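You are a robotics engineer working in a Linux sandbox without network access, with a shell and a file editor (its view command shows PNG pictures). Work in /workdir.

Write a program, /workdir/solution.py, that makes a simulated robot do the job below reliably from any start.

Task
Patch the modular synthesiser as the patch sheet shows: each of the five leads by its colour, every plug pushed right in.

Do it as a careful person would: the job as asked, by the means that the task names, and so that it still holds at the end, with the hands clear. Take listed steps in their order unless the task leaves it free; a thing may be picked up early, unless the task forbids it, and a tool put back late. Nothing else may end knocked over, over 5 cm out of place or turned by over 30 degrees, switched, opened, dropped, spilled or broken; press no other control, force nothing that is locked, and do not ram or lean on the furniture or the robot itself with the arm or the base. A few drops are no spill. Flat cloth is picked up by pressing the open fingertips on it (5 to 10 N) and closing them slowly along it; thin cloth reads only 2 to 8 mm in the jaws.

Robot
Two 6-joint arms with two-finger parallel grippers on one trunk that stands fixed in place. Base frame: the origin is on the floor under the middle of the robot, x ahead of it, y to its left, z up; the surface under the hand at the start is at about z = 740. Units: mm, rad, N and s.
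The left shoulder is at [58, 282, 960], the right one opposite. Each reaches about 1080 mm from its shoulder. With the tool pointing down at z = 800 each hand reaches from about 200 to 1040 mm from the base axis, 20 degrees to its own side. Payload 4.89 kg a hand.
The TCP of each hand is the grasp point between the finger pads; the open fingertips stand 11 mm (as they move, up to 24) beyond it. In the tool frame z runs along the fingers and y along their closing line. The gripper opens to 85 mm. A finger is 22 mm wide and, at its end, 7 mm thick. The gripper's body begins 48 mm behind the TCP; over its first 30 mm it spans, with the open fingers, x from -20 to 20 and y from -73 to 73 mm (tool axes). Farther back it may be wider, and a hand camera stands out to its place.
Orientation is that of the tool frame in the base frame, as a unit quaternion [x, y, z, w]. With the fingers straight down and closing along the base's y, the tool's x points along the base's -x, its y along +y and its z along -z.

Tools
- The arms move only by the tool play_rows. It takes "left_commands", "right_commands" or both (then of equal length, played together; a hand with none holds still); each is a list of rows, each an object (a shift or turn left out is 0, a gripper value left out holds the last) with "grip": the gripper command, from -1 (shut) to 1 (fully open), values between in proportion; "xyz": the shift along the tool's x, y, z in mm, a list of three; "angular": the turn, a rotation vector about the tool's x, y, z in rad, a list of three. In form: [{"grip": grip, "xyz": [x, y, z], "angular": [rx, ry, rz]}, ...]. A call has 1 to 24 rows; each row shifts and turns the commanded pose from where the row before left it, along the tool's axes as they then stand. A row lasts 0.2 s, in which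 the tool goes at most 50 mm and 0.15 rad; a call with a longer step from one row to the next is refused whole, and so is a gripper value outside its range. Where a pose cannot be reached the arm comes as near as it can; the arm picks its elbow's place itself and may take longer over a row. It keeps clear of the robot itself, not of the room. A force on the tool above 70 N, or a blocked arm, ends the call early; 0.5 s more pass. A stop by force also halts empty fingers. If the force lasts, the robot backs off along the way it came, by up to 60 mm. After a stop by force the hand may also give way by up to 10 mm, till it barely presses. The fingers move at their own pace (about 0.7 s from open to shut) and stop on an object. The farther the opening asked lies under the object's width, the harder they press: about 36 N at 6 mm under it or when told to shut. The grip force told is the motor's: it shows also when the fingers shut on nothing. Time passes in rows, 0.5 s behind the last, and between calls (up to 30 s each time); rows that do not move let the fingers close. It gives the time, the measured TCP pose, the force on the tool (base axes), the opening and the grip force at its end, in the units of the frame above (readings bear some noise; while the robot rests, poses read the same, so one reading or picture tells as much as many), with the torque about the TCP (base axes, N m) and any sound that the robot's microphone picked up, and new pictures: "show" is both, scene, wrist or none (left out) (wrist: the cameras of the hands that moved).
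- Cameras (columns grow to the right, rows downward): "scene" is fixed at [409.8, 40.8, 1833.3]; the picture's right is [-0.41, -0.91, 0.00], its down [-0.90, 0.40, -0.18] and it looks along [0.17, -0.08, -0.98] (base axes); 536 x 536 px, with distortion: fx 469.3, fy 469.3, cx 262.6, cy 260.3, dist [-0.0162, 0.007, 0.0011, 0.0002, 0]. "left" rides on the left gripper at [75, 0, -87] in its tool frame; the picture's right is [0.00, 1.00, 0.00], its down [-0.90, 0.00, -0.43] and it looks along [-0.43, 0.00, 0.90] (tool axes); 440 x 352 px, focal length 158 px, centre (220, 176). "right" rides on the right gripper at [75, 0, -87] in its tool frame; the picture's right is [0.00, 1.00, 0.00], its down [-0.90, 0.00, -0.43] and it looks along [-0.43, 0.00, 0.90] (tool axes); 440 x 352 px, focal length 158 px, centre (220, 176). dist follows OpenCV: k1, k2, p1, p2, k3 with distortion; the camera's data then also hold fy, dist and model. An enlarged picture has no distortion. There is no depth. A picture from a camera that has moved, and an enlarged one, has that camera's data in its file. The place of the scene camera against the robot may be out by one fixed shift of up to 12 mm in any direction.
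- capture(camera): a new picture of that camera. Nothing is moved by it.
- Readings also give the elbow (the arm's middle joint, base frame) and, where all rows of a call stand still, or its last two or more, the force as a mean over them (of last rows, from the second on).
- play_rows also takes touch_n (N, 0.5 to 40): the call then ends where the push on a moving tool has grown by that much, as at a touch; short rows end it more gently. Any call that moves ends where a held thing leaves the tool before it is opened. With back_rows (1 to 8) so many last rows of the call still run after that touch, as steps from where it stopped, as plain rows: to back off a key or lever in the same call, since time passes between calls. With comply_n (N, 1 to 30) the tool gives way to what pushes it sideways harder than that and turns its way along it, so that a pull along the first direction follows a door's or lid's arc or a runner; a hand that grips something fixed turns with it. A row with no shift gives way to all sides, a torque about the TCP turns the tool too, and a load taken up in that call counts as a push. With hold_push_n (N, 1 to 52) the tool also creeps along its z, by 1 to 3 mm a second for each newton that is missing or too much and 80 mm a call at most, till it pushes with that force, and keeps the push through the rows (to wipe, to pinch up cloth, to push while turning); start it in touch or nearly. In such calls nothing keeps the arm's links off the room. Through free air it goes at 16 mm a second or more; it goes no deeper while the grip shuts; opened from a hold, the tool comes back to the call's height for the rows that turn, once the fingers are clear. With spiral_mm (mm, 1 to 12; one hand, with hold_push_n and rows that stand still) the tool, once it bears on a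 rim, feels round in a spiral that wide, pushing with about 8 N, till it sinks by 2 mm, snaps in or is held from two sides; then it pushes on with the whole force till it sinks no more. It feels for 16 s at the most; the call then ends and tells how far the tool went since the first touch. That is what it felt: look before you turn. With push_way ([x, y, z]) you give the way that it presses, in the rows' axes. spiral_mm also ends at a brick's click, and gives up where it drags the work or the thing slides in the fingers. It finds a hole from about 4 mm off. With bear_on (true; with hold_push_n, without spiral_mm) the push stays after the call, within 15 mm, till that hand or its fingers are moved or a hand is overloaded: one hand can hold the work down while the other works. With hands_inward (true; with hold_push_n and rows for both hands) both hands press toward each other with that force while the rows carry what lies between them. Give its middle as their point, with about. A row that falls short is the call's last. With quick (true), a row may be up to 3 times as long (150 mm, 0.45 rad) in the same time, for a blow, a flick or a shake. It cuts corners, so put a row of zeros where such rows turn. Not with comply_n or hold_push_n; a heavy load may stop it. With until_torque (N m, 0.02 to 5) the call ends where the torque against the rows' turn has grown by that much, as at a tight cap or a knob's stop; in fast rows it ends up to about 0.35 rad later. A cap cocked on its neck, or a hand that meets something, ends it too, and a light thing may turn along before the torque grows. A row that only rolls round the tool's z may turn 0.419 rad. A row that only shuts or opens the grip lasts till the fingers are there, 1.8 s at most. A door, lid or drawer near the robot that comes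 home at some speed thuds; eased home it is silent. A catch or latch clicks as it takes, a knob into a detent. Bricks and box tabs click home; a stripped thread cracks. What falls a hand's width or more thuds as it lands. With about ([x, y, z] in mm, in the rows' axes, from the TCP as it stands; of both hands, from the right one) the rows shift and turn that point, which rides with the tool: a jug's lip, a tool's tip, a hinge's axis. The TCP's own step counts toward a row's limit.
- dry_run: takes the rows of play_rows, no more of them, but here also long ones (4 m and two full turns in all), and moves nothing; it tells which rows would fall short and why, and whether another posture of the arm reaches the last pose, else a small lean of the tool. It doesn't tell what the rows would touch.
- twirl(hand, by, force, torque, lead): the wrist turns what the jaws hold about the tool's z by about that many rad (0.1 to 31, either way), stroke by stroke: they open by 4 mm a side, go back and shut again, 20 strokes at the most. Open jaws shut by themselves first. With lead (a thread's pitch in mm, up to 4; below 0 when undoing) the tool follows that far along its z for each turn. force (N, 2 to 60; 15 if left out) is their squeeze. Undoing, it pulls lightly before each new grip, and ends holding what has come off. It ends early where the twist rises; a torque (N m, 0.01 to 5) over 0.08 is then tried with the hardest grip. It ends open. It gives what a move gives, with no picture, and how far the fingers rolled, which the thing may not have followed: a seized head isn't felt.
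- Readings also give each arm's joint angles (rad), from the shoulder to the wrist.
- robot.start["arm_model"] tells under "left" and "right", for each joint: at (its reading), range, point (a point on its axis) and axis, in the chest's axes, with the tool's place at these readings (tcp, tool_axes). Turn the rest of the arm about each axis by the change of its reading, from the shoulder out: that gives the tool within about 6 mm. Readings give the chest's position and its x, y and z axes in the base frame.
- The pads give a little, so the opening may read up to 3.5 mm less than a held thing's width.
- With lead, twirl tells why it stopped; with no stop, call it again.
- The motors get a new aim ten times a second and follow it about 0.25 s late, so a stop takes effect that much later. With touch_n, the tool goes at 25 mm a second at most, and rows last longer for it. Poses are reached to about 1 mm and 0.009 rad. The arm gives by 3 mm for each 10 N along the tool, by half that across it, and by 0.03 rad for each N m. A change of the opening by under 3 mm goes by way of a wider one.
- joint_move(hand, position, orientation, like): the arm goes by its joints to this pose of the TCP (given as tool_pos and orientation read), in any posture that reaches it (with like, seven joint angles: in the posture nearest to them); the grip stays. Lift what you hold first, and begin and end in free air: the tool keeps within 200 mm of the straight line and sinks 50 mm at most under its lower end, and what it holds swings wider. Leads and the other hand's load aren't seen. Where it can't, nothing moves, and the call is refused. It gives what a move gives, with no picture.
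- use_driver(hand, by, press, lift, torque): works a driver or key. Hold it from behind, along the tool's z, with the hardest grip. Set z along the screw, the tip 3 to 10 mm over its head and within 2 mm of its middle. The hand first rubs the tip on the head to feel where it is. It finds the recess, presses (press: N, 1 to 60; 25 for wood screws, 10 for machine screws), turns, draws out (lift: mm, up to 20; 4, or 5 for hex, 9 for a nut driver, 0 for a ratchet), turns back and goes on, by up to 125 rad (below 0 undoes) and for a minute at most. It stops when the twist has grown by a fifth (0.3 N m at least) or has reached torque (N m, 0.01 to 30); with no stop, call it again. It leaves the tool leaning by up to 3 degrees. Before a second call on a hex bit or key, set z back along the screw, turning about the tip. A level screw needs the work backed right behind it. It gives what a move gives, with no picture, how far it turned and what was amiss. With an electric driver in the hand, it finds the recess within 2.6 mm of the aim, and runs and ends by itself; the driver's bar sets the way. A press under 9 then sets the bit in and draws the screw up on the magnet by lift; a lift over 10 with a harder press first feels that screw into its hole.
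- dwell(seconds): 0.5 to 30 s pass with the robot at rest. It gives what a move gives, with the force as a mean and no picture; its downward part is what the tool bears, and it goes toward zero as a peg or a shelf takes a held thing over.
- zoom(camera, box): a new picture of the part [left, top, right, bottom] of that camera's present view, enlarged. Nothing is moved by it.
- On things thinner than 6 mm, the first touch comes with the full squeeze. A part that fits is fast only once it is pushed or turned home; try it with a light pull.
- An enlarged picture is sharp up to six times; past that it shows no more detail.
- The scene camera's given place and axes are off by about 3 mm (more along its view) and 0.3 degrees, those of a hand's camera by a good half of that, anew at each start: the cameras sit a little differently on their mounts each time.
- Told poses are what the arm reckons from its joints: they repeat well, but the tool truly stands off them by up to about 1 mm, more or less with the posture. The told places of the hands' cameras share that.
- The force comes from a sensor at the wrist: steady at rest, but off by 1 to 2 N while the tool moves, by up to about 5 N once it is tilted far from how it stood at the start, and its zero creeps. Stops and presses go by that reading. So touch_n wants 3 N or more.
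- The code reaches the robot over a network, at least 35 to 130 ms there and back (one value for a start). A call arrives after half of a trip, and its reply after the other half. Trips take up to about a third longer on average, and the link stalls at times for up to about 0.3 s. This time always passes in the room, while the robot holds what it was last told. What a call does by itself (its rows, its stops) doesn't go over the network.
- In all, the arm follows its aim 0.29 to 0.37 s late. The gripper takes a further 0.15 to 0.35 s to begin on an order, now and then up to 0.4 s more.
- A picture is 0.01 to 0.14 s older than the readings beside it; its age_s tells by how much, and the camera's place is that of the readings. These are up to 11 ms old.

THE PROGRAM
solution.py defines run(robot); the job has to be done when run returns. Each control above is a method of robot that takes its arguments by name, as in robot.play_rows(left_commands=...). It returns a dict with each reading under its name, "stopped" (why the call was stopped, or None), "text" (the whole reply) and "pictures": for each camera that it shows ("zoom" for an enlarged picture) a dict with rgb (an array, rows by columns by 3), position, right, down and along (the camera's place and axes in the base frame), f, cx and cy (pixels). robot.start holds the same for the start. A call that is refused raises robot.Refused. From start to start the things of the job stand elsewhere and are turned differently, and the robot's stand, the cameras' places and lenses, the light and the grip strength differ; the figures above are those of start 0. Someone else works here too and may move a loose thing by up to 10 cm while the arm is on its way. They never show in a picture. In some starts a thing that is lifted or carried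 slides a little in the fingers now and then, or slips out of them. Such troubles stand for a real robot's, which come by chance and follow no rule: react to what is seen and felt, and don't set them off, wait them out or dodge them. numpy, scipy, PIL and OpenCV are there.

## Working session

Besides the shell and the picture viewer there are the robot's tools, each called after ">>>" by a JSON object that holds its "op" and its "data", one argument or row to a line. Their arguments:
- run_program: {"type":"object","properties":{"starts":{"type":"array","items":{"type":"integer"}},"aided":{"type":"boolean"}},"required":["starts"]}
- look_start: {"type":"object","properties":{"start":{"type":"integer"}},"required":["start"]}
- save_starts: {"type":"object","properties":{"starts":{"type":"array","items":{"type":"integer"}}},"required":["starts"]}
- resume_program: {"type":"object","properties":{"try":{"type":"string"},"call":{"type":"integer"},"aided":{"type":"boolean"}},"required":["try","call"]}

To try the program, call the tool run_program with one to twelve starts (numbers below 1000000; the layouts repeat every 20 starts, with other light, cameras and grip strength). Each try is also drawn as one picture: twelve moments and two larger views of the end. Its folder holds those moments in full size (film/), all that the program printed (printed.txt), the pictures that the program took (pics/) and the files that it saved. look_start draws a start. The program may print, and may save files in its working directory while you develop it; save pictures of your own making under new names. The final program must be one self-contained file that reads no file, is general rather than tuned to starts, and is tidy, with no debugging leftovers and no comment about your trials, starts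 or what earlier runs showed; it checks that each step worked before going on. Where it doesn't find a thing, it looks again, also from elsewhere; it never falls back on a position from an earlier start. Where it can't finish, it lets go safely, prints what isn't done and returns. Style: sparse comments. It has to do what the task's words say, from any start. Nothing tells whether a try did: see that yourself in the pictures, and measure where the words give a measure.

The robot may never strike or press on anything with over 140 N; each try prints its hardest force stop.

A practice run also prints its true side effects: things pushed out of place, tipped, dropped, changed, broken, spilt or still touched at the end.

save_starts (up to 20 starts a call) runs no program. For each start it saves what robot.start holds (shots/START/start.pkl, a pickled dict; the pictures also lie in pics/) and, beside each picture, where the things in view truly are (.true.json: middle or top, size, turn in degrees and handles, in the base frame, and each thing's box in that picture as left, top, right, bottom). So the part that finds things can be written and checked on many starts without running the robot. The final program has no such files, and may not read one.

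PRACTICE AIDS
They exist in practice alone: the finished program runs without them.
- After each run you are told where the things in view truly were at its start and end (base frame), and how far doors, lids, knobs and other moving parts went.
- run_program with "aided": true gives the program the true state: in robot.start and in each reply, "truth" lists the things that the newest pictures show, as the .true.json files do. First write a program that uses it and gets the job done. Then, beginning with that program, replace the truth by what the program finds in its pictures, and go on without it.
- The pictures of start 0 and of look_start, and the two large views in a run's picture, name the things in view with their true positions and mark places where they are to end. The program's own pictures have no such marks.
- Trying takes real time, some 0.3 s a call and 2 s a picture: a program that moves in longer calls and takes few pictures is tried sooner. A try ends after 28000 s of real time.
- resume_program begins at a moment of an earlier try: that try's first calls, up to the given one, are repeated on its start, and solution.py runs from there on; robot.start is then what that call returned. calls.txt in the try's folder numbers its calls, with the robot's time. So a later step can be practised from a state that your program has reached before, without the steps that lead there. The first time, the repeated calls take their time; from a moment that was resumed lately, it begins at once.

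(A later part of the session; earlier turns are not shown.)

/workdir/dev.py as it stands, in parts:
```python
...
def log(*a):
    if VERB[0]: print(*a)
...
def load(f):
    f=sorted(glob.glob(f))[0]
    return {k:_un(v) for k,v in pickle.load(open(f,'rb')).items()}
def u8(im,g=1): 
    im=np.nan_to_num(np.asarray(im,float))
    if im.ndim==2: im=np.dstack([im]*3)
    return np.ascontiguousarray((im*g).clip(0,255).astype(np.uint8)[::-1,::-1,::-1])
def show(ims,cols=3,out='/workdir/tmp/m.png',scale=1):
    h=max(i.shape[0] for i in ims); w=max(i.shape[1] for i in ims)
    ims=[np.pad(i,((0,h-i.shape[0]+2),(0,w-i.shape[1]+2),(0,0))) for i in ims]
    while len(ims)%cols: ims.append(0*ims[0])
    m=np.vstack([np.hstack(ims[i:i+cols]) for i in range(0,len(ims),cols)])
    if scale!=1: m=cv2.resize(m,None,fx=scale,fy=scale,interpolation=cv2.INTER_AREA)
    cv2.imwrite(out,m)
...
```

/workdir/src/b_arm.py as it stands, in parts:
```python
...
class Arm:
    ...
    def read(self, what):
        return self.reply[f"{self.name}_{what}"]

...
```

```bash
cd /workdir && cat > lg.sh <<'E'
#!/bin/bash
# usage: lg.sh run pattern
grep -E "$2" runs/$1/log.txt | sed -e 's/array//g' -e 's/s\/[0-9]*\]/]/' -e 's/  */ /g' -e 's/\.0\b//g' | cut -c1-${3:-150}
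E
chmod +x lg.sh; ./lg.sh 011_start5 '] close|inhand h0|touch height|calibrate' 170; cat > tmp/v6.py <<'E'
exec(open('dev.py').read())
ims=[]
fs=sorted(glob.glob('runs/011_start5/k*.pkl'))
cl=[i for i,f in enumerate(fs) if 'close' in f]
for i in cl[5:10]+cl[11:12]:
  for f in fs[i:i+2]:
    d=load(f)
    if 'picture' not in d: ims.append(np.zeros((10,10,3),np.uint8)); continue
    p=d['picture']; im=p.rgb.copy()*1.3
    im=u8(im); cv2.putText(im,f[16:],(5,15),0,0.5,(255,255,255)); ims.append(im)
show(ims,4,scale=0.85)
E
python3 tmp/v6.py
```

```text
[2 1] calibrate right [-1.3 -0.8 1.7] 0.59
[4 2] calibrate left [ 0.2 -1.3 1. ] 0.44
[29 22] close green [851.4 407.5 745. ] -29.3 [1. 1. 0.99 1. ] [([869, 442, 745], -30, 90), ([850, 409, 745], -30, 90)]
[32 27] touch height 1.2
[34 28] inhand h0 [(([-1.6, 0.7, -1.3]), -1, 90)]
[55 58] close green [486.9 325.4 745. ] 91.1 [1. 0.98 0.99 1. ] [([489, 324, 745], -268, 90), ([685, 119, 782], -2, 91)]
[58 62] touch height 1.1
[60 63] inhand h0 [(([-1.5, -0.1, -1.1]), 2, 90)]
[89 96] touch height 1.5
[109 117] touch height 1.2
[131 144] close red [406.3 224.4 745. ] 64.1 [0.89 0.89 0.92 1. ] [([375, -104, 747], -150, 76), ([407, 223, 745], 63, 90)]
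[134 148] touch height 0.9
[136 150] inhand h0 [(([-1.3, 0. , -1.1]), 0, 90)]
[197 219] close red [484.8 219.9 745. ] 48.2 [0.92 0.84 0.94 0.98] [([485, 218, 745], 51, 88), ([686, 63, 782], -3, 90)]
[200 222] touch height 1.1
[202 224] inhand h0 [(([-3.8, -0.3, -1.3]), 4, 88)]
[242 255] close blue [ 857.9 -248.5 745. ] 17.5 [0.84 0.91 0.86 0.97] [([845, -212, 745], 17, 90), ([856, -248, 745], 17, 90)]
[245 260] touch height 1
[247 262] inhand h0 [(([-1.3, 1.4, -1.1]), -1, 90)]
[269 296] close blue [478.2 12.4 745. ] -110.5 [0.78 0.91 0.52 0.91] [([477, 13, 745], 76, 91), ([690, 154, 782], -3, 90)]
[271 299] touch height 7.5
[279 309] close blue [479.3 11.4 745. ] -110.7 [0.76 0.94 0.55 0.91] [([478, 13, 745], 83, 92), ([690, 154, 782], -3, 90)]
[282 314] touch height 0.5
[284 315] inhand h0 [(([-0.9, -1.4, -0.4]), 10, 92)]
[310 340] close white [ 672.2 -258.5 745. ] -30.9 [0.82 0.88 0.67 0.78] [([692, -229, 745], -33, 87), ([670, -257, 745], -32, 90)]
[313 344] touch height 0.7
[315 345] inhand h0 [(([-6. , 0.5, -0.8]), -1, 90)]
[357 397] close yellow [ 756.1 -181.6 745. ] 26.4 [0.88 0.92 0.93 0.95] [([754, -158, 745], 17, 90), ([755, -181, 745], 26, 90)]
[360 402] touch height 0.8
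[362 403] inhand h0 [(([-6. , 0.8, -1. ]), -1, 90)]
[404 458] close white [463.7 18.9 745. ] -1.9 [0.89 0.89 0.45 0.76] [([453, -31, 745], -57, 90), ([461, 19, 746], -4, 83)]
[407 462] touch height 0.9
[409 463] inhand h0 [(([-8.9, 0.2, 0.1]), -2, 83)]
[451 516] close white [477. -17.8 745. ] -57.2 [0.87 0.95 0.39 0.89] [([475, -16, 745], -58, 90), ([470, 15, 747], -22, 77)]
[454 521] touch height 0.7
[456 522] inhand h0 [(([-2.5, -0.7, -0.7]), -1, 90)]
[477 552] close white [ 448.4 -123.1 745. ] -102.5 [0.51 0.86 0.45 0.47] [([689, 35, 782], -4, 90), ([447, -122, 746], -104, 81)]
[480 557] touch height 0.5
[482 558] inhand h0 [(([-0.1, -1.1, 0.5]), -5, 81)]
[513 603] close white [ 452.9 -123. 745. ] -105.3 [0.52 0.86 0.43 0.5 ] [([690, 35, 782], -4, 90), ([452, -122, 746], -108, 80)]
[516 608] touch height 0.6
[518 609] inhand h0 [(([ 0.8, -0.5, 0.3]), -3, 81)]
```

View /workdir/tmp/m.png

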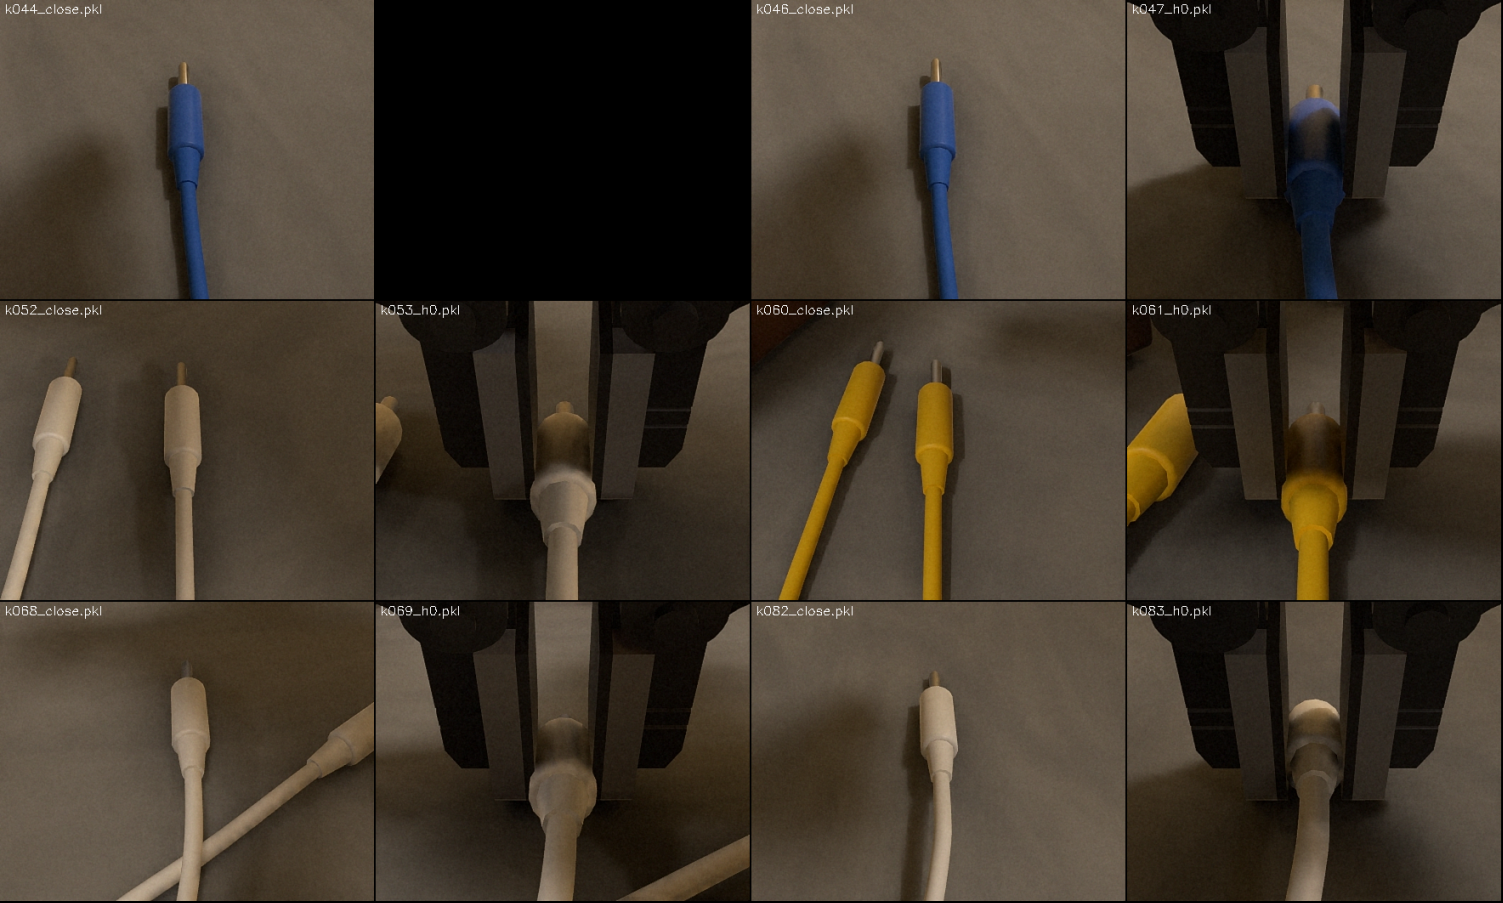

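```bash
cd /workdir && sed -i 's/| cut -c1/| sed -e "s\/stopped in row \\([0-9]*\\) ([a-z]* hand): the force on the tool changed.*\/TOUCH r\\1\/" | cut -c1/' lg.sh; ./lg.sh 011_start5 '^\[(26[89]|27[01]|309|31[1-4]|356|35[89]|36[01]) .*  \. '; echo; for r in 011_start1 011_start4 011_start13; do grep -B5 'under the fingers' runs/$r/log.txt | grep -v '!!' | sed -e 's/s\/[0-9]*\]/]/' -e 's/  */ /g' | cut -c1-130; done
```

```text
[268 296] . r 18 [487.8 26.3 833.1] -110 F [-1.5 0.1 -0.5] gap 40.1 
[270 298] . r 2 [489.3 26.1 785.2] -110 F [-1.9 0.1 -0.5] gap 17.3 
[271 299] . r 3 [489.1 26.3 773.5] -110 F [-1.5 0.2 -0.1] gap 17.3 {'touch_n': 6} TOUCH r3
[309 340] . r 10 [ 662.6 -253.3 838.1] -33 F [0.3 1.2 0.2] gap 39.5 
[311 341] . r 2 [ 663.2 -251.8 790.3] -31 F [-0.3 1. -0.2] gap 16.7 
[312 342] . r 3 [ 663.2 -251.6 774. ] -31 F [0.5 0.8 0.4] gap 16.7 {'touch_n': 6} 
[313 344] . r 8 [ 662.8 -251.6 766.7] -31 F [0.2 1. 0.2] gap 16.7 {'touch_n': 4} TOUCH r7
[314 345] . r 1 [ 662.7 -251.6 766.7] -31 F [0. 0.6 0.1] gap 10.1 
[356 397] . r 10 [ 749.3 -189.5 835.8] 26 F [1.2 1.2 0.7] gap 40.5 
[358 399] . r 2 [ 749.3 -188.9 788. ] 27 F [1.9 1.5 0.9] gap 17.3 
[359 400] . r 3 [ 749.2 -188.6 772.4] 27 F [1.8 0.9 1.1] gap 17.3 {'touch_n': 6} 
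[360 402] . r 8 [ 749.2 -188.9 766.8] 27 F [2.2 1.5 1.7] gap 17.3 {'touch_n': 4} TOUCH r7
[361 403] . r 1 [ 749.1 -188.9 766.9] 27 F [2.2 1.6 1.4] gap 10.1 

[56 61] close green [450.5 338.2 745. ] 114.0 [0.97 0.88 0.98 0.99] [([449.0, 338.0, 745.0], -246.0, 90), ([709.0, 171.0, 782.0], 
[57 62] . l 2 [461.8 324.4 784.3] 114 F [1.3 1.5 0.9] gap 17.1 
[58 64] . l 3 [461.6 324.5 772.6] 114 F [1.1 1.2 0.1] gap 17.1 {'touch_n': 6} stopped in row 3 (left hand): the force on the tool 
[58 64] touch height 6.6
[59 65] . l 2 [461.6 324.3 842.8] 114 F [1.1 1.8 0.7] gap 17.1 
--
[124 141] close red [493.6 241.5 745. ] 117.2 [0.91 0.9 0.81 0.96] [([715.0, 110.0, 782.0], 7.0, 90), ([493.0, 242.0, 745.0], -65.
[125 142] . l 2 [505.3 228.3 786.1] 117 F [ 0.8 1.9 -0.1] gap 17.1 
[126 144] . l 3 [505.3 228.4 772.8] 117 F [1.2 1.2 0.3] gap 17.1 {'touch_n': 6} stopped in row 3 (left hand): the force on the too
[126 144] touch height 6.8
[127 145] . l 2 [505.1 228.3 842.8] 117 F [1.2 2. 0. ] gap 17.1 
--
[232 267] close yellow [516.4 352.3 745. ] 119.7 [0.86 0.87 0.72 0.94] [([515.0, 352.0, 745.0], -60.0, 90), ([702.0, 231.0, 782.0]
[233 268] . l 2 [527.9 340.8 785.6] 120 F [1.6 2.3 1.1] gap 16.4 
[234 270] . l 3 [528.2 339.7 773.1] 120 F [1.2 1.7 0.3] gap 16.4 {'touch_n': 6} stopped in row 3 (left hand): the force on the too
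[234 270] touch height 7.1
[235 271] . l 2 [527.7 339.7 842.3] 120 F [1.8 2.3 0. ] gap 16.4 
[113 138] close red [432.4 224.5 745. ] 101.1 [0.92 0.88 0.84 0.97] [([434.0, 224.0, 745.0], -259.0, 90), ([661.0, 57.0, 782.0], 1
[114 140] . l 2 [442.1 211.9 783.3] 101 F [ 0.5 0.7 -1.6] gap 17.2 
[115 141] . l 3 [442.7 211.2 774.1] 101 F [ 0. 0.4 -0.5] gap 17.2 {'touch_n': 6} stopped in row 3 (left hand): the force on the to
[115 141] touch height 8.1
[116 142] . l 2 [442.5 211.2 843.7] 101 F [ 0.8 0.8 -1.6] gap 17.2 
--
[285 359] close yellow [ 691.2 -177.3 745. ] 91.8 [0.78 0.94 0.65 0.8 ] [([691.0, -177.0, 745.0], -89.0, 90), ([587.0, -205.0, 745
[286 361] . r 2 [ 697.3 -191.8 787.5] 92 F [ 0.8 0.5 -0.5] gap 16.8 
[287 362] . r 3 [ 697.4 -191.5 774.6] 92 F [ 1.1 0.6 -0.4] gap 16.8 {'touch_n': 6} stopped in row 3 (right hand): the force on the
[287 362] touch height 8.6
[288 364] . r 2 [ 697.4 -191.6 844.3] 92 F [ 0.6 0.3 -1. ] gap 16.8 
[113 133] close red [400. 240.6 745. ] 87.1 [0.92 0.94 0.88 0.97] [([579.0, 67.0, 782.0], 0.0, 91), ([400.0, 240.0, 745.0], -93.0,
[114 135] . l 2 [404.3 224.7 785.5] 87 F [-1.3 -0.3 0.2] gap 17.2 
[115 136] . l 3 [404.2 225.1 773.4] 87 F [-1.5 -0.9 -0.3] gap 17.2 {'touch_n': 6} stopped in row 3 (left hand): the force on the t
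[115 136] touch height 7.4
[116 138] . l 2 [404. 224.9 844.3] 87 F [-1.4 -0.3 -0.7] gap 17.2 
```

```bash
cd /workdir && for r in 1 4 6 13; do echo start $r; ./lg.sh 011_start$r 'calibrate|inhand|touched|\] push|!!|unplug|again|False -?[0-9]' | sed -e 's/\[[0-9]* [0-9]*\] //' -e 's/inhand //' -e 's/[][()]//g' | awk '{printf "%s%s", (/^h0|^!!|^==/ ? "\n" : " | "), $0} END {print ""}' | cut -c1-200; done
```

```text
start 1
 | calibrate right 1.3 0.1 1.  0.41 | calibrate left  0.9 -0.3 -2.  0.43
h0 -1.4, 0.2, -0.8, 0, 90 | h1 -0.6, 0.5, -1.3, -1, 90 | touched 4 3.7  | push 13 -1.1 45.7 40.4  | push 18  0.7 45.6 40.5 snap
!! TROUBLE something lies under the fingers
h0  1.2, 0.2, -0.6, 0, 90 | h1  0.2, 0.9, -1.1, 1, 90 | touched 1 5.3  | push 13  -2.4 136.8 41.  snap
h0 -4.9, 0.7, -0.7, 1, 90 | h1 -4. , 0.2, -0.2, 0, 89 | touched 6 0.3  | push 13  1.7 -15. 41.4  | push 18  3.3 -15. 41.4 snap
!! TROUBLE something lies under the fingers
h0  0.6, -0.4, -0.5, -16, 90 | h1  0.5, -0.1, -0.6, -1, 90 | touched 5 5.3  | push 13 -4.4 14.7 40.3  | push 18 -0.3 14.6 40.4 snap
== begin yellow False -0.5  619. -101. 744. 8
!! TROUBLE the white plug is not where it was seen
h0 -0.3, 0.4, -0.7, 0, 90 | h1 -0.4, 0.5, -1.4, -1, 90 | touched 2 13.2  | . l 6 687.3 229. 803.8 7 F -0.6 -0.3 -0.2 gap 9.9 {'hold_push_n': 12, 'spiral_mm': 5} snap stopped in row 6 left hand: it san
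!! TROUBLE something lies under the fingers
h0  0.1, -0.3, -0.5, 0, 90 | h1  0.5, 0.6, -1.1, 0, 90 | touched 0 5.2  | push 13  -1.9 167.8 41.6 snap
h0  0. , 0.6, -0.3, -1, 88 | h1  0.4, -0.2, 0.3, -1, 88 | touched 3 4.7  | push 13 -0.5 76.8 40.7 snap
h0 -1.6, -0.3, -0.4, 2, 90 | h1 -2.1, 0.7, -0.4, 1, 90 | touched 8 2.9  | push 13  0.7 -76.1 41.2 snap
h0 -3.7, 0.2, -0.2, 0, 90 | h1 -2.7, -0.2, -0.4, -1, 90 | touched 7 0.7  | push 13  2.4 -45.8 41.5 snap
h0  0.3, 0.1, -0.2, -2, 90 | h1  0.1, -0.3, -0.5, -2, 90 | touched 9 4.8  | push 13  -3.7 -106.4 40.7  | push 18  0.7 -106.7 40.5 snap
start 4
 | calibrate right 1. 0. 1.6 0.46 | calibrate left -0.7 0.3 2.7 0.45
h0 0.3, 0.1, 0.2, 0, 90 | h1 -0.1, -0.2, 0.1, 0, 90 | touched 4 4.1  | push 13 -0.2 45.9 41.7 snap
h0 -0.4, 0.1, -0.2, 2, 90 | h1 -0.9, 0.3, 0. , 3, 90 | touched 1 3  | push 13  1.1 136.7 42.4 snap | hold left 803. 634. 745. room 8.5 clear 207 turn 175 False 0
h0 -2.2, 0.4, -0.1, 0, 90 | h1 -2.1, 0.3, -0.4, 0, 90 | touched 6 2.1  | push 13  1.1 -15.2 40.9  | push 18  2.8 -15.1 41.  snap
!! TROUBLE something lies under the fingers
h0 -1.7, -0.5, -0.5, 0, 90 | h1 -1.1, 0.2, -0.5, 1, 90 | touched 5 2.9  | push 13 -1.9 15. 40.6  | push 18  1.8 15. 40.8 snap
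h0 -1. , 0.5, -1.4, 0, 90 | h1 -0.2, 0.4, -1.8, 0, 90 | touched 3 6.3  | . r 6 633. 143.8 804.4 11 F -1.7 -0.8 -1.7 gap 9.9 {'hold_push_n': 12, 'spiral_mm': 5} snap stopped in row 6 right hand: it san
h0 -0.9, -1.1, -1.4, -1, 90 | h1 -1.6, 0.4, -1.6, -2, 90 | touched 8 4  | push 13  0.4 -75.6 41.6 snap
h0 -4. , -0.2, -1.5, 1, 90 | h1 -4.1, 0.5, -1.7, 1, 90 | touched 7 1.5  | push 13  1.9 -45.7 42.7 snap
h0 -1. , -0.8, -1.2, -1, 90 | h1 -0.8, 0.2, -1.4, -2, 90 | touched 9 4.3  | push 13  -3.2 -106.3 41.1  | push 18  0.9 -106.2 40.8 snap
!! TROUBLE something lies under the fingers
h0  0.4, 0.8, -1.2, 0, 90 | h1 -1.5, 0.1, -2. , 0, 90 | touched 0 3.2  | push 13  1.1 168.4 42.  snap
h0 -1.3, -0.8, -1. , 0, 90 | h1 -2.1, -0.3, -1.4, 0, 90 | touched 2 3.3  | push 13  0.8 107.2 42.  snap
start 6
 | calibrate right  0.5 1.3 -1.5 0.49 | calibrate left -0.7 -0.5 0.2 0.45 | hold left 752. 585. 745. room 8.5 clear 256 turn 177 False 0
h0  1.6, -0.5, -0.1, 0, 90 | h1  0.8, -0.5, -0.2, 0, 90 | touched 4 4.8  | push 13 -0.5 45.2 41.9 snap
h0 -1.5, -0.3, -0.4, 0, 89 | h1 -1.2, -0.1, -0.4, 0, 90 | touched 1 2.7  | push 13  1.5 136.7 42.3 snap | hold left 753. 586. 745. room 8.5 clear 247 turn 164 False 0
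h0 -5.5, -0.5, -0.1, 0, 90 | h1 -5.5, -0.6, -0.6, 0, 91 | touched 6 -1.1  | push 13  3.9 -15.7 42.2  | push 18  3.9 -15.8 42.1  | h1 -6. , -0.7, 0.2, 0, 92 | touched 6 -1.3  | push 13  4. -15.6 41.9  
!! TROUBLE the plug did not snap into jack 7
h0  0.5, -0.4, 0.8, 2, 84 | h1  1. , -0.1, 0.2, 1, 85 | touched 6 13  | . l 6 567.5 5. 803.9 4 F  2.1 -0.1 -0.2 gap 10.1 {'hold_push_n': 12, 'spiral_mm': 5} stopped in row 6 left hand: it sank and bea
h0  1.7, -0.2, -0.3, 6, 90 | h1  1.6, 0.5, -0.5, -62, 91 | touched 5 5.6  | push 13 -1.5 15.1 41.8 snap
h0  1.3, -0.3, -0.9, 0, 90 | h1  1. , -0.1, -1.1, 0, 90 | touched 7 14.1  | . r 6 574.6 -25.8 804.  3 F -0.7 -0.8 1.4 gap 10.1 {'hold_push_n': 12, 'spiral_mm': 5} snap stopped in row 6 right hand: it 
h0  0.6, -0.5, -0.7, 1, 90 | h1  0.3, -0.2, -1.6, 4, 91 | touched 9 4.2  | push 13  0.1 -106.4 42.5 snap
h0 -3.9, 0.1, -0.6, 0, 90 | h1 -4.5, 0.2, -1.1, -1, 90 | touched 0 9.5  | . r 6 567.3 188.3 805.2 3 F -1.1 -1.1 1.6 gap 10.1 {'hold_push_n': 12, 'spiral_mm': 5} snap stopped in row 6 right hand: it sa
!! TROUBLE the yellow plug is not where it was seen
== unplug yellow 0 | h1 -3.9, 0.3, 0.4, 0, 91 | touched 0 0.3  | push 13  3.8 168.2 41.5 snap
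h0  0.1, -0.8, -0.5, -1, 90 | h1  0.2, 0.3, -0.8, 0, 91 | touched 2 14.3  | . r 6 568.1 127.7 804.3 3 F -2.9 -1.8 0.3 gap 9.5 {'hold_push_n': 12, 'spiral_mm': 5} snap stopped in row 6 right hand: it s
h0 -6.1, 0.7, -0.8, -1, 90 | h1 -6.2, -0.5, -0.8, -1, 95 | touched 3 0.7  | push 13  1.1 76.8 40.5  | push 18  3.5 76.8 40.6  | h1 -5.4, 0. , -0.8, -1, 94 | touched 3 -0.5  | push 13  3.5 76.5 41.8  |
!! TROUBLE the plug did not snap into jack 4
h0 -1.5, 0. , 0.3, 2, 85 | h1 -1.4, 0.2, 0.1, 2, 85 | touched 3 5.6  | push 13 -4.4 76.3 43.   | push 18 -2.9 76.5 43.1  | h1 -1. , -0.1, 0.3, 1, 86 | touched 3 10.7  | . r 6 566.5 97.3 801.4 2 F -1.2
h0 -0.2, -0.7, -0.5, -1, 90 | h1  0.2, -0.8, -1. , -2, 90 | touched 8 4.2  | push 13  0.1 -75.2 42.2 snap
start 13
 | calibrate right -1.1 -2.2 1.7 0.47 | calibrate left -0.3 0.3 0.6 0.61 | hold left 753. 635. 745. room 8.5 clear 314 turn 172 False 0
h0 -0.4, -0.4, -0.6, 1, 90 | h1 -0.1, 0.1, -0.4, 1, 90 | touched 4 3.7  | push 13 -0.2 45.3 40.7 snap
h0  1.6, -0.3, -0.5, -2, 90 | h1  1.5, -0.6, -0.5, 0, 91 | touched 1 5.6  | push 13  -0.6 137.2 41.7 snap | hold left 753. 635. 745. room 8.5 clear 315 turn 173 False 0
h0 -3.5, -0.5, -0.7, 0, 90 | h1 -3.6, 0.2, -1.4, -1, 91 | touched 6 0.9  | push 13  0.3 -15.9 40.8  | push 18  3.2 -15.7 40.9 snap
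!! TROUBLE something lies under the fingers
h0 -0.1, 0. , -0.7, 1, 90 | h1 -0.4, 0.2, -0.2, -4, 94 | touched 5 12.9  | . l 6 562.9 97.1 802.1 0 F -1.3 -0.1 1.3 gap 10 {'hold_push_n': 12, 'spiral_mm': 5} stopped in row 6 left hand: it sank and b
== begin yellow False 0.3  490. -118. 744. -3 | hold left 753. 636. 745. room 8.5 clear 318 turn 175 False 0
== begin yellow False 2.9 300. 74. 744. -14
h0  0.9, 0.5, -0.3, -1, 90 | h1  0.2, 0.4, -0.2, 0, 91 | touched 2 4.8  | push 13  -0.7 106.5 41.2 snap
h0  0.4, 0.5, -0.5, 3, 90 | h1  0.5, 0. , -1.1, 2, 90 | touched 0 4.2  | push 13  0.7 167.8 41.3 snap
h0 -0.7, 0.2, -0.5, 1, 90 | h1 -0.6, 0.4, 0.2, 0, 91 | touched 7 3.6  | push 13  -2.5 -45. 40.6  | push 18  1.2 -45.2 40.8 snap
h0  0. , -0.7, -0.4, -1, 90 | h1  0.3, -0.8, -0.2, -2, 91 | touched 9 4  | push 13  -0.5 -105.8 42.1 snap
h0 -2.2, 0. , -0.7, 0, 90 | h1 -1.5, -0.2, -0.7, 0, 91 | touched 3 2  | push 13  0.9 76.7 41.8 snap
h0  0.8, 0.2, -0.5, -2, 90 | h1  1. , 0. , -0.4, -2, 90 | touched 8 4.4  | push 13  -0.2 -75.7 41.6 snap
```

```bash
cd /workdir
./lg.sh 011_start5 '^\[(15[0-9]|16[0-8]|55[0-9]|56[0-9]) ' | grep -v ' \. [lr] '; ./lg.sh 011_start1 'keep|plug white|close white|!!' | grep -B5 'not where'; ./lg.sh 011_start6 'keep|plug yellow|close yellow|!!|hold right|unplug' | grep -B5 -A7 'not where'
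```

```text
[150 172] == finish red 5
[155 174] keep k023_plan
[155 174] plug red [504. 212.9 745. ] 45 [0.99 0.99 0.92 0.99]
[155 174] hold left [495. 204. 745.] room 16.5 clear 155 turn 69 True 0
[155 174] plug red [504. 212.9 745. ] 45 [0.99 0.99 0.92 0.99]
[155 174] hold right [495. 204. 745.] room 16.5 clear 155 turn 0 True 0
[168 177] keep k024_plan
[168 177] plug red [501.5 212.8 745. ] 45 [0.99 0.9 0.97 1. ]
[168 177] hold left [493. 204. 745.] room 16.5 clear 158 turn 69 True 0
[168 177] plug red [501.5 212.8 745. ] 45 [0.99 0.9 0.97 1. ]
[168 177] hold right [493. 204. 745.] room 16.5 clear 158 turn -1 True 0
[168 177] == unplug red 6
[552 653] keep k097_plan
[552 653] plug yellow [451.4 236. 745. ] -57 [0.95 0.54 0.8 0.99]
[552 653] plug yellow [470.4 292.8 745. ] -3 [0.79 0.84 0.59 0.96]
[552 653] hold right [445. 246. 745.] room 29.5 clear 213 turn -115 True 0
[552 653] hold right [458. 293. 745.] room 29.5 clear 228 turn -62 True 0
[566 662] keep k098_plan
[566 662] plug yellow [466.5 291.3 745. ] 1 [0.99 0.99 0.82 0.98]
[566 662] hold left [454. 291. 745.] room 29.5 clear 231 turn 1 False 0
[164 180] keep k031_plan
[188 211] keep k032_plan
[188 211] plug white [901. 675.7 745. ] 5 [0.67 0.74 0.35 0.55]
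[190 217] keep k033_close
[190 217] close white [900.8 678.2 745. ] 7.8 [0.34 0. 0.4 0.55] [([842, -139, 745], 29, 90)]
[190 217] !! TROUBLE the white plug is not where it was seen
[314 341] plug yellow [558.7 223. 745. ] 5 [0.67 0.88 0.19 0.96]
[314 341] hold right [402. 88. 745.] room 8.5 clear 94 turn -159 False 0
[314 341] hold right [546. 222. 745.] room 25.5 clear 10 turn -45 True 0
[316 347] keep k057_close
[316 347] close yellow [559.5 222.4 745. ] -4.5 [0. 0.03 0. 0.03] [([398, 76, 745], -109, 90), ([578, 189, 782], 2, 89)]
[316 347] !! TROUBLE the yellow plug is not where it was seen
[321 350] keep k058_plan
[321 350] plug yellow [397.9 75.5 745. ] -109 [0.95 0.92 0.86 0.99]
[321 350] hold right [402. 87. 745.] room 8.5 clear 97 turn -157 True 0
[321 350] plug yellow [397.9 75.5 745. ] -109 [0.95 0.92 0.86 0.99]
[334 352] keep k059_plan
[334 352] plug yellow [398.1 76.6 745. ] -109 [0.86 0.76 0.8 0.93]
[334 352] hold right [402. 88. 745.] room 8.5 clear 97 turn -157 True 0
```

```bash
cd /workdir && cat build.sh && cat src/a_core.py && cat src/b_arm.py
```

```text
#!/bin/bash
cd /workdir
if [ "$1" = final ]; then cat $(ls src/*.py | grep -v z_dev) | grep -v '#D$' > solution.py; else cat src/*.py > solution.py; fi
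python3 -c "import ast;ast.parse(open('solution.py').read())"; wc -l solution.py; date
"""Patch the modular synthesiser as its patch sheet shows."""

import cv2
import numpy as np
from scipy import ndimage
from scipy.optimize import least_squares, minimize
from scipy.spatial.transform import Rotation

DEG = np.pi / 180
UP = np.array([0.0, 0.0, 1.0])
DESK = 740.0
COLOURS = ("yellow", "green", "blue", "red", "white")

# Synthesiser and sheet. Their frames stand on the desk: x into the face, y to the left.
MODULE = 61.0
JACK_HEIGHT = 42.0
JACKS = np.array([[0, (5.5 - k) * MODULE / 2, JACK_HEIGHT] for k in range(12)])
SHEET_WIDTH, SHEET_LENGTH, SHEET_LEAN = 420.0, 306.0, 30 * DEG

# Plug. Its frame lies where the pin meets the body, x along the pin.
PIN, BODY, BOOT = 14.0, 24.0, 10.0
BODY_RADIUS, CABLE_RADIUS = 5.0, 2.2

# The hand leans back over the cable, which keeps it off the knobs.
LEAN = 30 * DEG
FINGERTIP = np.array([2.5, 0.0, -26.0])  # the leaning fingers' lowest corner, from the TCP
GRIP_SPOT = -22.5  # where along the plug that corner goes
HANG_BEHIND, HANG_BELOW = 85.0, 394.0  # the free end of a lifted lead, from the TCP

# Balls (x, y, z, radius) that cover the hand and its camera, in the tool's frame.
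HAND = np.array([(0, y * side, z, radius) for side in (1, -1) for y, z, radius in
                 ((12, 14, 11), (14, -8, 14), (32, -32, 20), (48, -50, 20), (48, -68, 20))]
                + [(0, 0, -100, 42), (0, 0, -150, 50), (0, 0, -240, 62), (82, 0, -98, 33)], float)

# Edges of an open finger in the tool's frame: both ends, and the way from dark to light.
FINGER_EDGES = np.array([((-12.7, 43.7, -17), (-12.7, 43.7, 4), (0, -1, 0)),
                         ((-8, 42.6, 10.05), (6, 42.6, 10.05), (0, -1, 0)),
                         ((9.3, 45.5, -24), (9.3, 45.5, 5), (0, 1, 0)),
                         ((9.3, 43, 9.55), (9.3, 44.6, 9.55), (0.8, 0, 0.6)),
                         ((9.3, 46.5, -25.5), (9.3, 49.5, -25.5), (0.7, 0, 0.7)),
                         ((9.3, 50.85, -24), (9.3, 50.85, -2), (0, -1, 0))])


class Trouble(Exception):
    """A step did not work."""


# ---------------------------------------------------------------- geometry

class Frame:
    def __init__(self, origin, axes):
        self.origin = np.array(origin, float)
        self.axes = np.array(axes, float)

    @classmethod
    def level(cls, x, y, z, yaw, pitch=0.0):
        return cls([x, y, z], Rotation.from_euler("ZY", [yaw, -pitch]).as_matrix())

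    @property
    def yaw(self):
        return np.arctan2(-self.axes[0, 1], self.axes[1, 1])

    def out(self, points):
        return np.asarray(points) @ self.axes.T + self.origin

    def into(self, points):
        return (np.asarray(points) - self.origin) @ self.axes

    def shifted(self, shift):
        return Frame(self.origin + shift, self.axes)

    def inverse(self):
        return Frame(-self.origin @ self.axes, self.axes.T)

    def __matmul__(self, other):
        return Frame(self.out(other.origin), self.axes @ other.axes)


def tool_at(position, yaw, lean=LEAN):
    return Frame(position, Frame.level(0, 0, 0, yaw, lean).axes @ np.diag([-1.0, 1.0, -1.0]))


def heading(yaw):
    return np.array([np.cos(yaw), np.sin(yaw), 0.0])


def wrap(angle):
    return (angle + np.pi) % (2 * np.pi) - np.pi


def grid(*axes):
    return np.stack(np.meshgrid(*axes, indexing="ij"), -1).astype(float)


class Picture:
    def __init__(self, data, correction):
        self.rgb = np.asarray(data["rgb"], np.float32)
        self.told = Frame(data["position"], np.array([data["right"], data["down"], data["along"]]).T)
        self.eye = self.told @ correction
        self.f = data["f"]
        self.centre = np.array([data["cx"], data["cy"]])
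        self.lightness = np.log(self.rgb.mean(2) + 8)

    def project(self, points):
        local = self.eye.into(points)
        return self.centre + self.f * local[..., :2] / np.maximum(local[..., 2:], 1.0)

    def sample(self, points, image=None):
        """Values at the given points of the room; NaN outside the picture."""
        image = self.rgb if image is None else image
        pixels = self.project(points).reshape(-1, 2) - 0.5
        count = len(pixels)
        table = np.pad(pixels, ((0, -count % 1024), (0, 0))).reshape(-1, 1024, 2)
        values = cv2.remap(image, np.clip(table, -9, 9999).astype(np.float32), None,
                           cv2.INTER_LINEAR, borderValue=(np.nan,) * 4)
        return values.reshape(-1, *image.shape[2:])[:count].reshape(np.shape(points)[:-1] + image.shape[2:])


# ---------------------------------------------------------------- arms

WRIST_BEHIND, WRIST_ASIDE, WRIST_LINK, ARM_LENGTH = 242.0, 134.0, 100.0, 817.0


class Arm:
    def __init__(self, robot, name):
        self.robot = robot
        self.name = name
        self.side = 1 if name == "left" else -1
        self.reply = robot.start
        self.aim = self.pose
        self.base = np.add(robot.start["chest position"], robot.start["arm_model"][name]["point"][0])
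        self.rest = tool_at([330, 660 * self.side, DESK + 380], 20 * DEG * self.side, 0)
        self.other_elbow = np.array([0, -277 * self.side, 1355])
        self.heard = ""
        self.correction = Frame(np.zeros(3), np.eye(3))
        self.lens = Picture(robot.start["pictures"][name], self.correction)
        self.mount = self.pose.inverse() @ self.lens.told

    def read(self, what):
        return self.reply[f"{self.name}_{what}"]

    @property
    def pose(self):
        return Frame(self.read("tool_pos"), Rotation.from_quat(self.read("orientation")).as_matrix())

    @property
    def gap(self):
        return self.read("finger_gap")

    @property
    def force(self):
        return np.array(self.read("force"), float)

    def play(self, rows, **options):
        """Plays the rows; tells whether all of them ran."""
        for first in range(0, len(rows), 24):
            self.reply = self.robot.play_rows(**{f"{self.name}_commands": rows[first:first + 24]}, **options)
            self.heard += f" {self.reply.get('heard', '')}"
            trace(self, rows[first:first + 24], options)  #D
            if self.reply["stopped"] or "out of reach" in self.reply["text"]:
                return False
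        return True

    def bearing(self, tool):
        """Where the arm points when its tool is there."""
        x, y = (tool.out([0, 0, -WRIST_BEHIND]) - self.base)[:2]
        return np.arctan2(y, x) + self.side * np.arcsin(min(WRIST_ASIDE / np.hypot(x, y), 1))

    def wrist_turn(self, tool):
        return wrap(tool.yaw - self.bearing(tool))

    def forearm_end(self, tool):
        """Points along the joint between forearm and wrist, ending in the forearm."""
        across = heading(self.bearing(tool) + 90 * DEG)
        inward = np.cross(across, tool.axes[:, 2])
        joint = tool.out([0, 0, -WRIST_BEHIND]) + WRIST_LINK * inward / np.linalg.norm(inward)
        return joint + np.outer([0, 0.5, 1], across * self.side * WRIST_ASIDE)

    def clearance(self, tool, solids):
        centres = np.vstack([tool.out(HAND[:, :3]), self.forearm_end(tool)])
        radii = np.r_[HAND[:, 3], 50, 50, 50]
        return min((solid.distance(centres) - radii).min() for solid in solids)

    def reaches(self, tool):
        joint, _, forearm = self.forearm_end(tool)
        return (200 < np.linalg.norm(forearm - self.base) < ARM_LENGTH - 20
                and np.linalg.norm(joint - self.other_elbow) > 310 and abs(self.wrist_turn(tool)) < 158 * DEG)

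    def steps(self, start, goal, step):
        """Poses along the way, swinging round on the side that the wrist allows."""
        swing = self.bearing(goal) + self.wrist_turn(goal) - self.bearing(start) - self.wrist_turn(start)
        swung = Rotation.from_rotvec(swing * UP).as_matrix() @ start.axes
        tilt = Rotation.from_matrix(swung.T @ goal.axes).as_rotvec()
        shift = goal.origin - start.origin
        count = np.ceil(max(np.linalg.norm(shift) / step, (abs(swing) + np.linalg.norm(tilt)) / 0.145) - 1e-6)
        return [Frame(start.origin + part * shift,
                      Rotation.from_rotvec(part * swing * UP).as_matrix() @ start.axes
                      @ Rotation.from_rotvec(part * tilt).as_matrix())
                for part in np.arange(1, count + 1) / max(count, 1)]

    def feel(self, *goals, step=48.0, settle=0, gap=None, **options):
        """Moves through the goals; tells whether it got there without a stop."""
        rows, here = [], self.aim
        for goal in goals:
            for there in self.steps(here, goal, step):
                change = here.inverse() @ there
                rows.append({"xyz": change.origin.tolist(),
                             "angular": Rotation.from_matrix(change.axes).as_rotvec().tolist()})
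                here = there
        rows += [{"xyz": [0.0, 0.0, 0.0]} for _ in range(settle or not rows)]
        if gap is not None:
            rows[0]["grip"] = gap / 42.5 - 1
        arrived = self.play(rows, **options)
        self.aim = here if arrived else self.pose
        return arrived

    def move(self, *goals, **options):
        if not self.feel(*goals, **options):
            raise Trouble(f"the {self.name} arm was stopped: {self.reply['stopped'] or 'out of reach'}")

    def press(self, way, force, **options):
        self.feel(settle=6, hold_push_n=force, push_way=(way @ self.aim.axes).tolist(), **options)
        self.aim = self.pose

    def set_gap(self, gap):
        if not self.play([{"grip": gap / 42.5 - 1}]):
            self.aim = self.pose

    def pixel_of(self, points):
        local = (self.pose @ self.mount @ self.correction).into(points)
        return self.lens.centre + self.lens.f * local[..., :2] / np.maximum(local[..., 2:], 1.0)

    def enlarge(self, pixel, times):
        half = self.lens.centre / times
        middle = np.clip(pixel, half, 2 * self.lens.centre - half)
        box = np.r_[middle - half, middle + half].tolist()
        return Picture(self.robot.zoom(camera=self.name, box=box)["pictures"]["zoom"], self.correction)

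    def look_at(self, point, times):
        return self.enlarge(self.pixel_of(point), times)

    def calibrate(self):
        """Measures from the open fingers how the camera sits on the hand."""
        edges = np.concatenate([FINGER_EDGES, FINGER_EDGES * [1, -1, 1]])
        points, ways = np.linspace(edges[:, 0], edges[:, 1], 12), edges[:, 2]
        steps = np.arange(-5, 6)
        for pose in (self.aim, tool_at([380, 260 * self.side, DESK + 200], 0, 0)):
            self.move(pose, gap=85, settle=1)
            tool = self.pose
            picture = self.look_at(tool.out([0, 0, -8]), 2.3)
            image = cv2.GaussianBlur(picture.lightness, (0, 0), 1)
            shift = np.zeros(3)
            for size in (1.4, 0.4, 0.1):
                shifts = shift + grid(steps, steps, steps).reshape(-1, 3) * size
                light, dark = (picture.sample(tool.out(points + shifts[:, None, None] + band * ways), image)
                               for band in (size + 0.2, -size - 0.2))
                contrast = np.nan_to_num(light - dark).mean((1, 2))
                shift = shifts[contrast.argmax()]
            log("calibrate", self.name, shift.round(2), contrast.max().round(2))  #D
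            if contrast.max() > 0.2:
                self.correction = Frame(-shift @ self.mount.axes, np.eye(3))
                return
```

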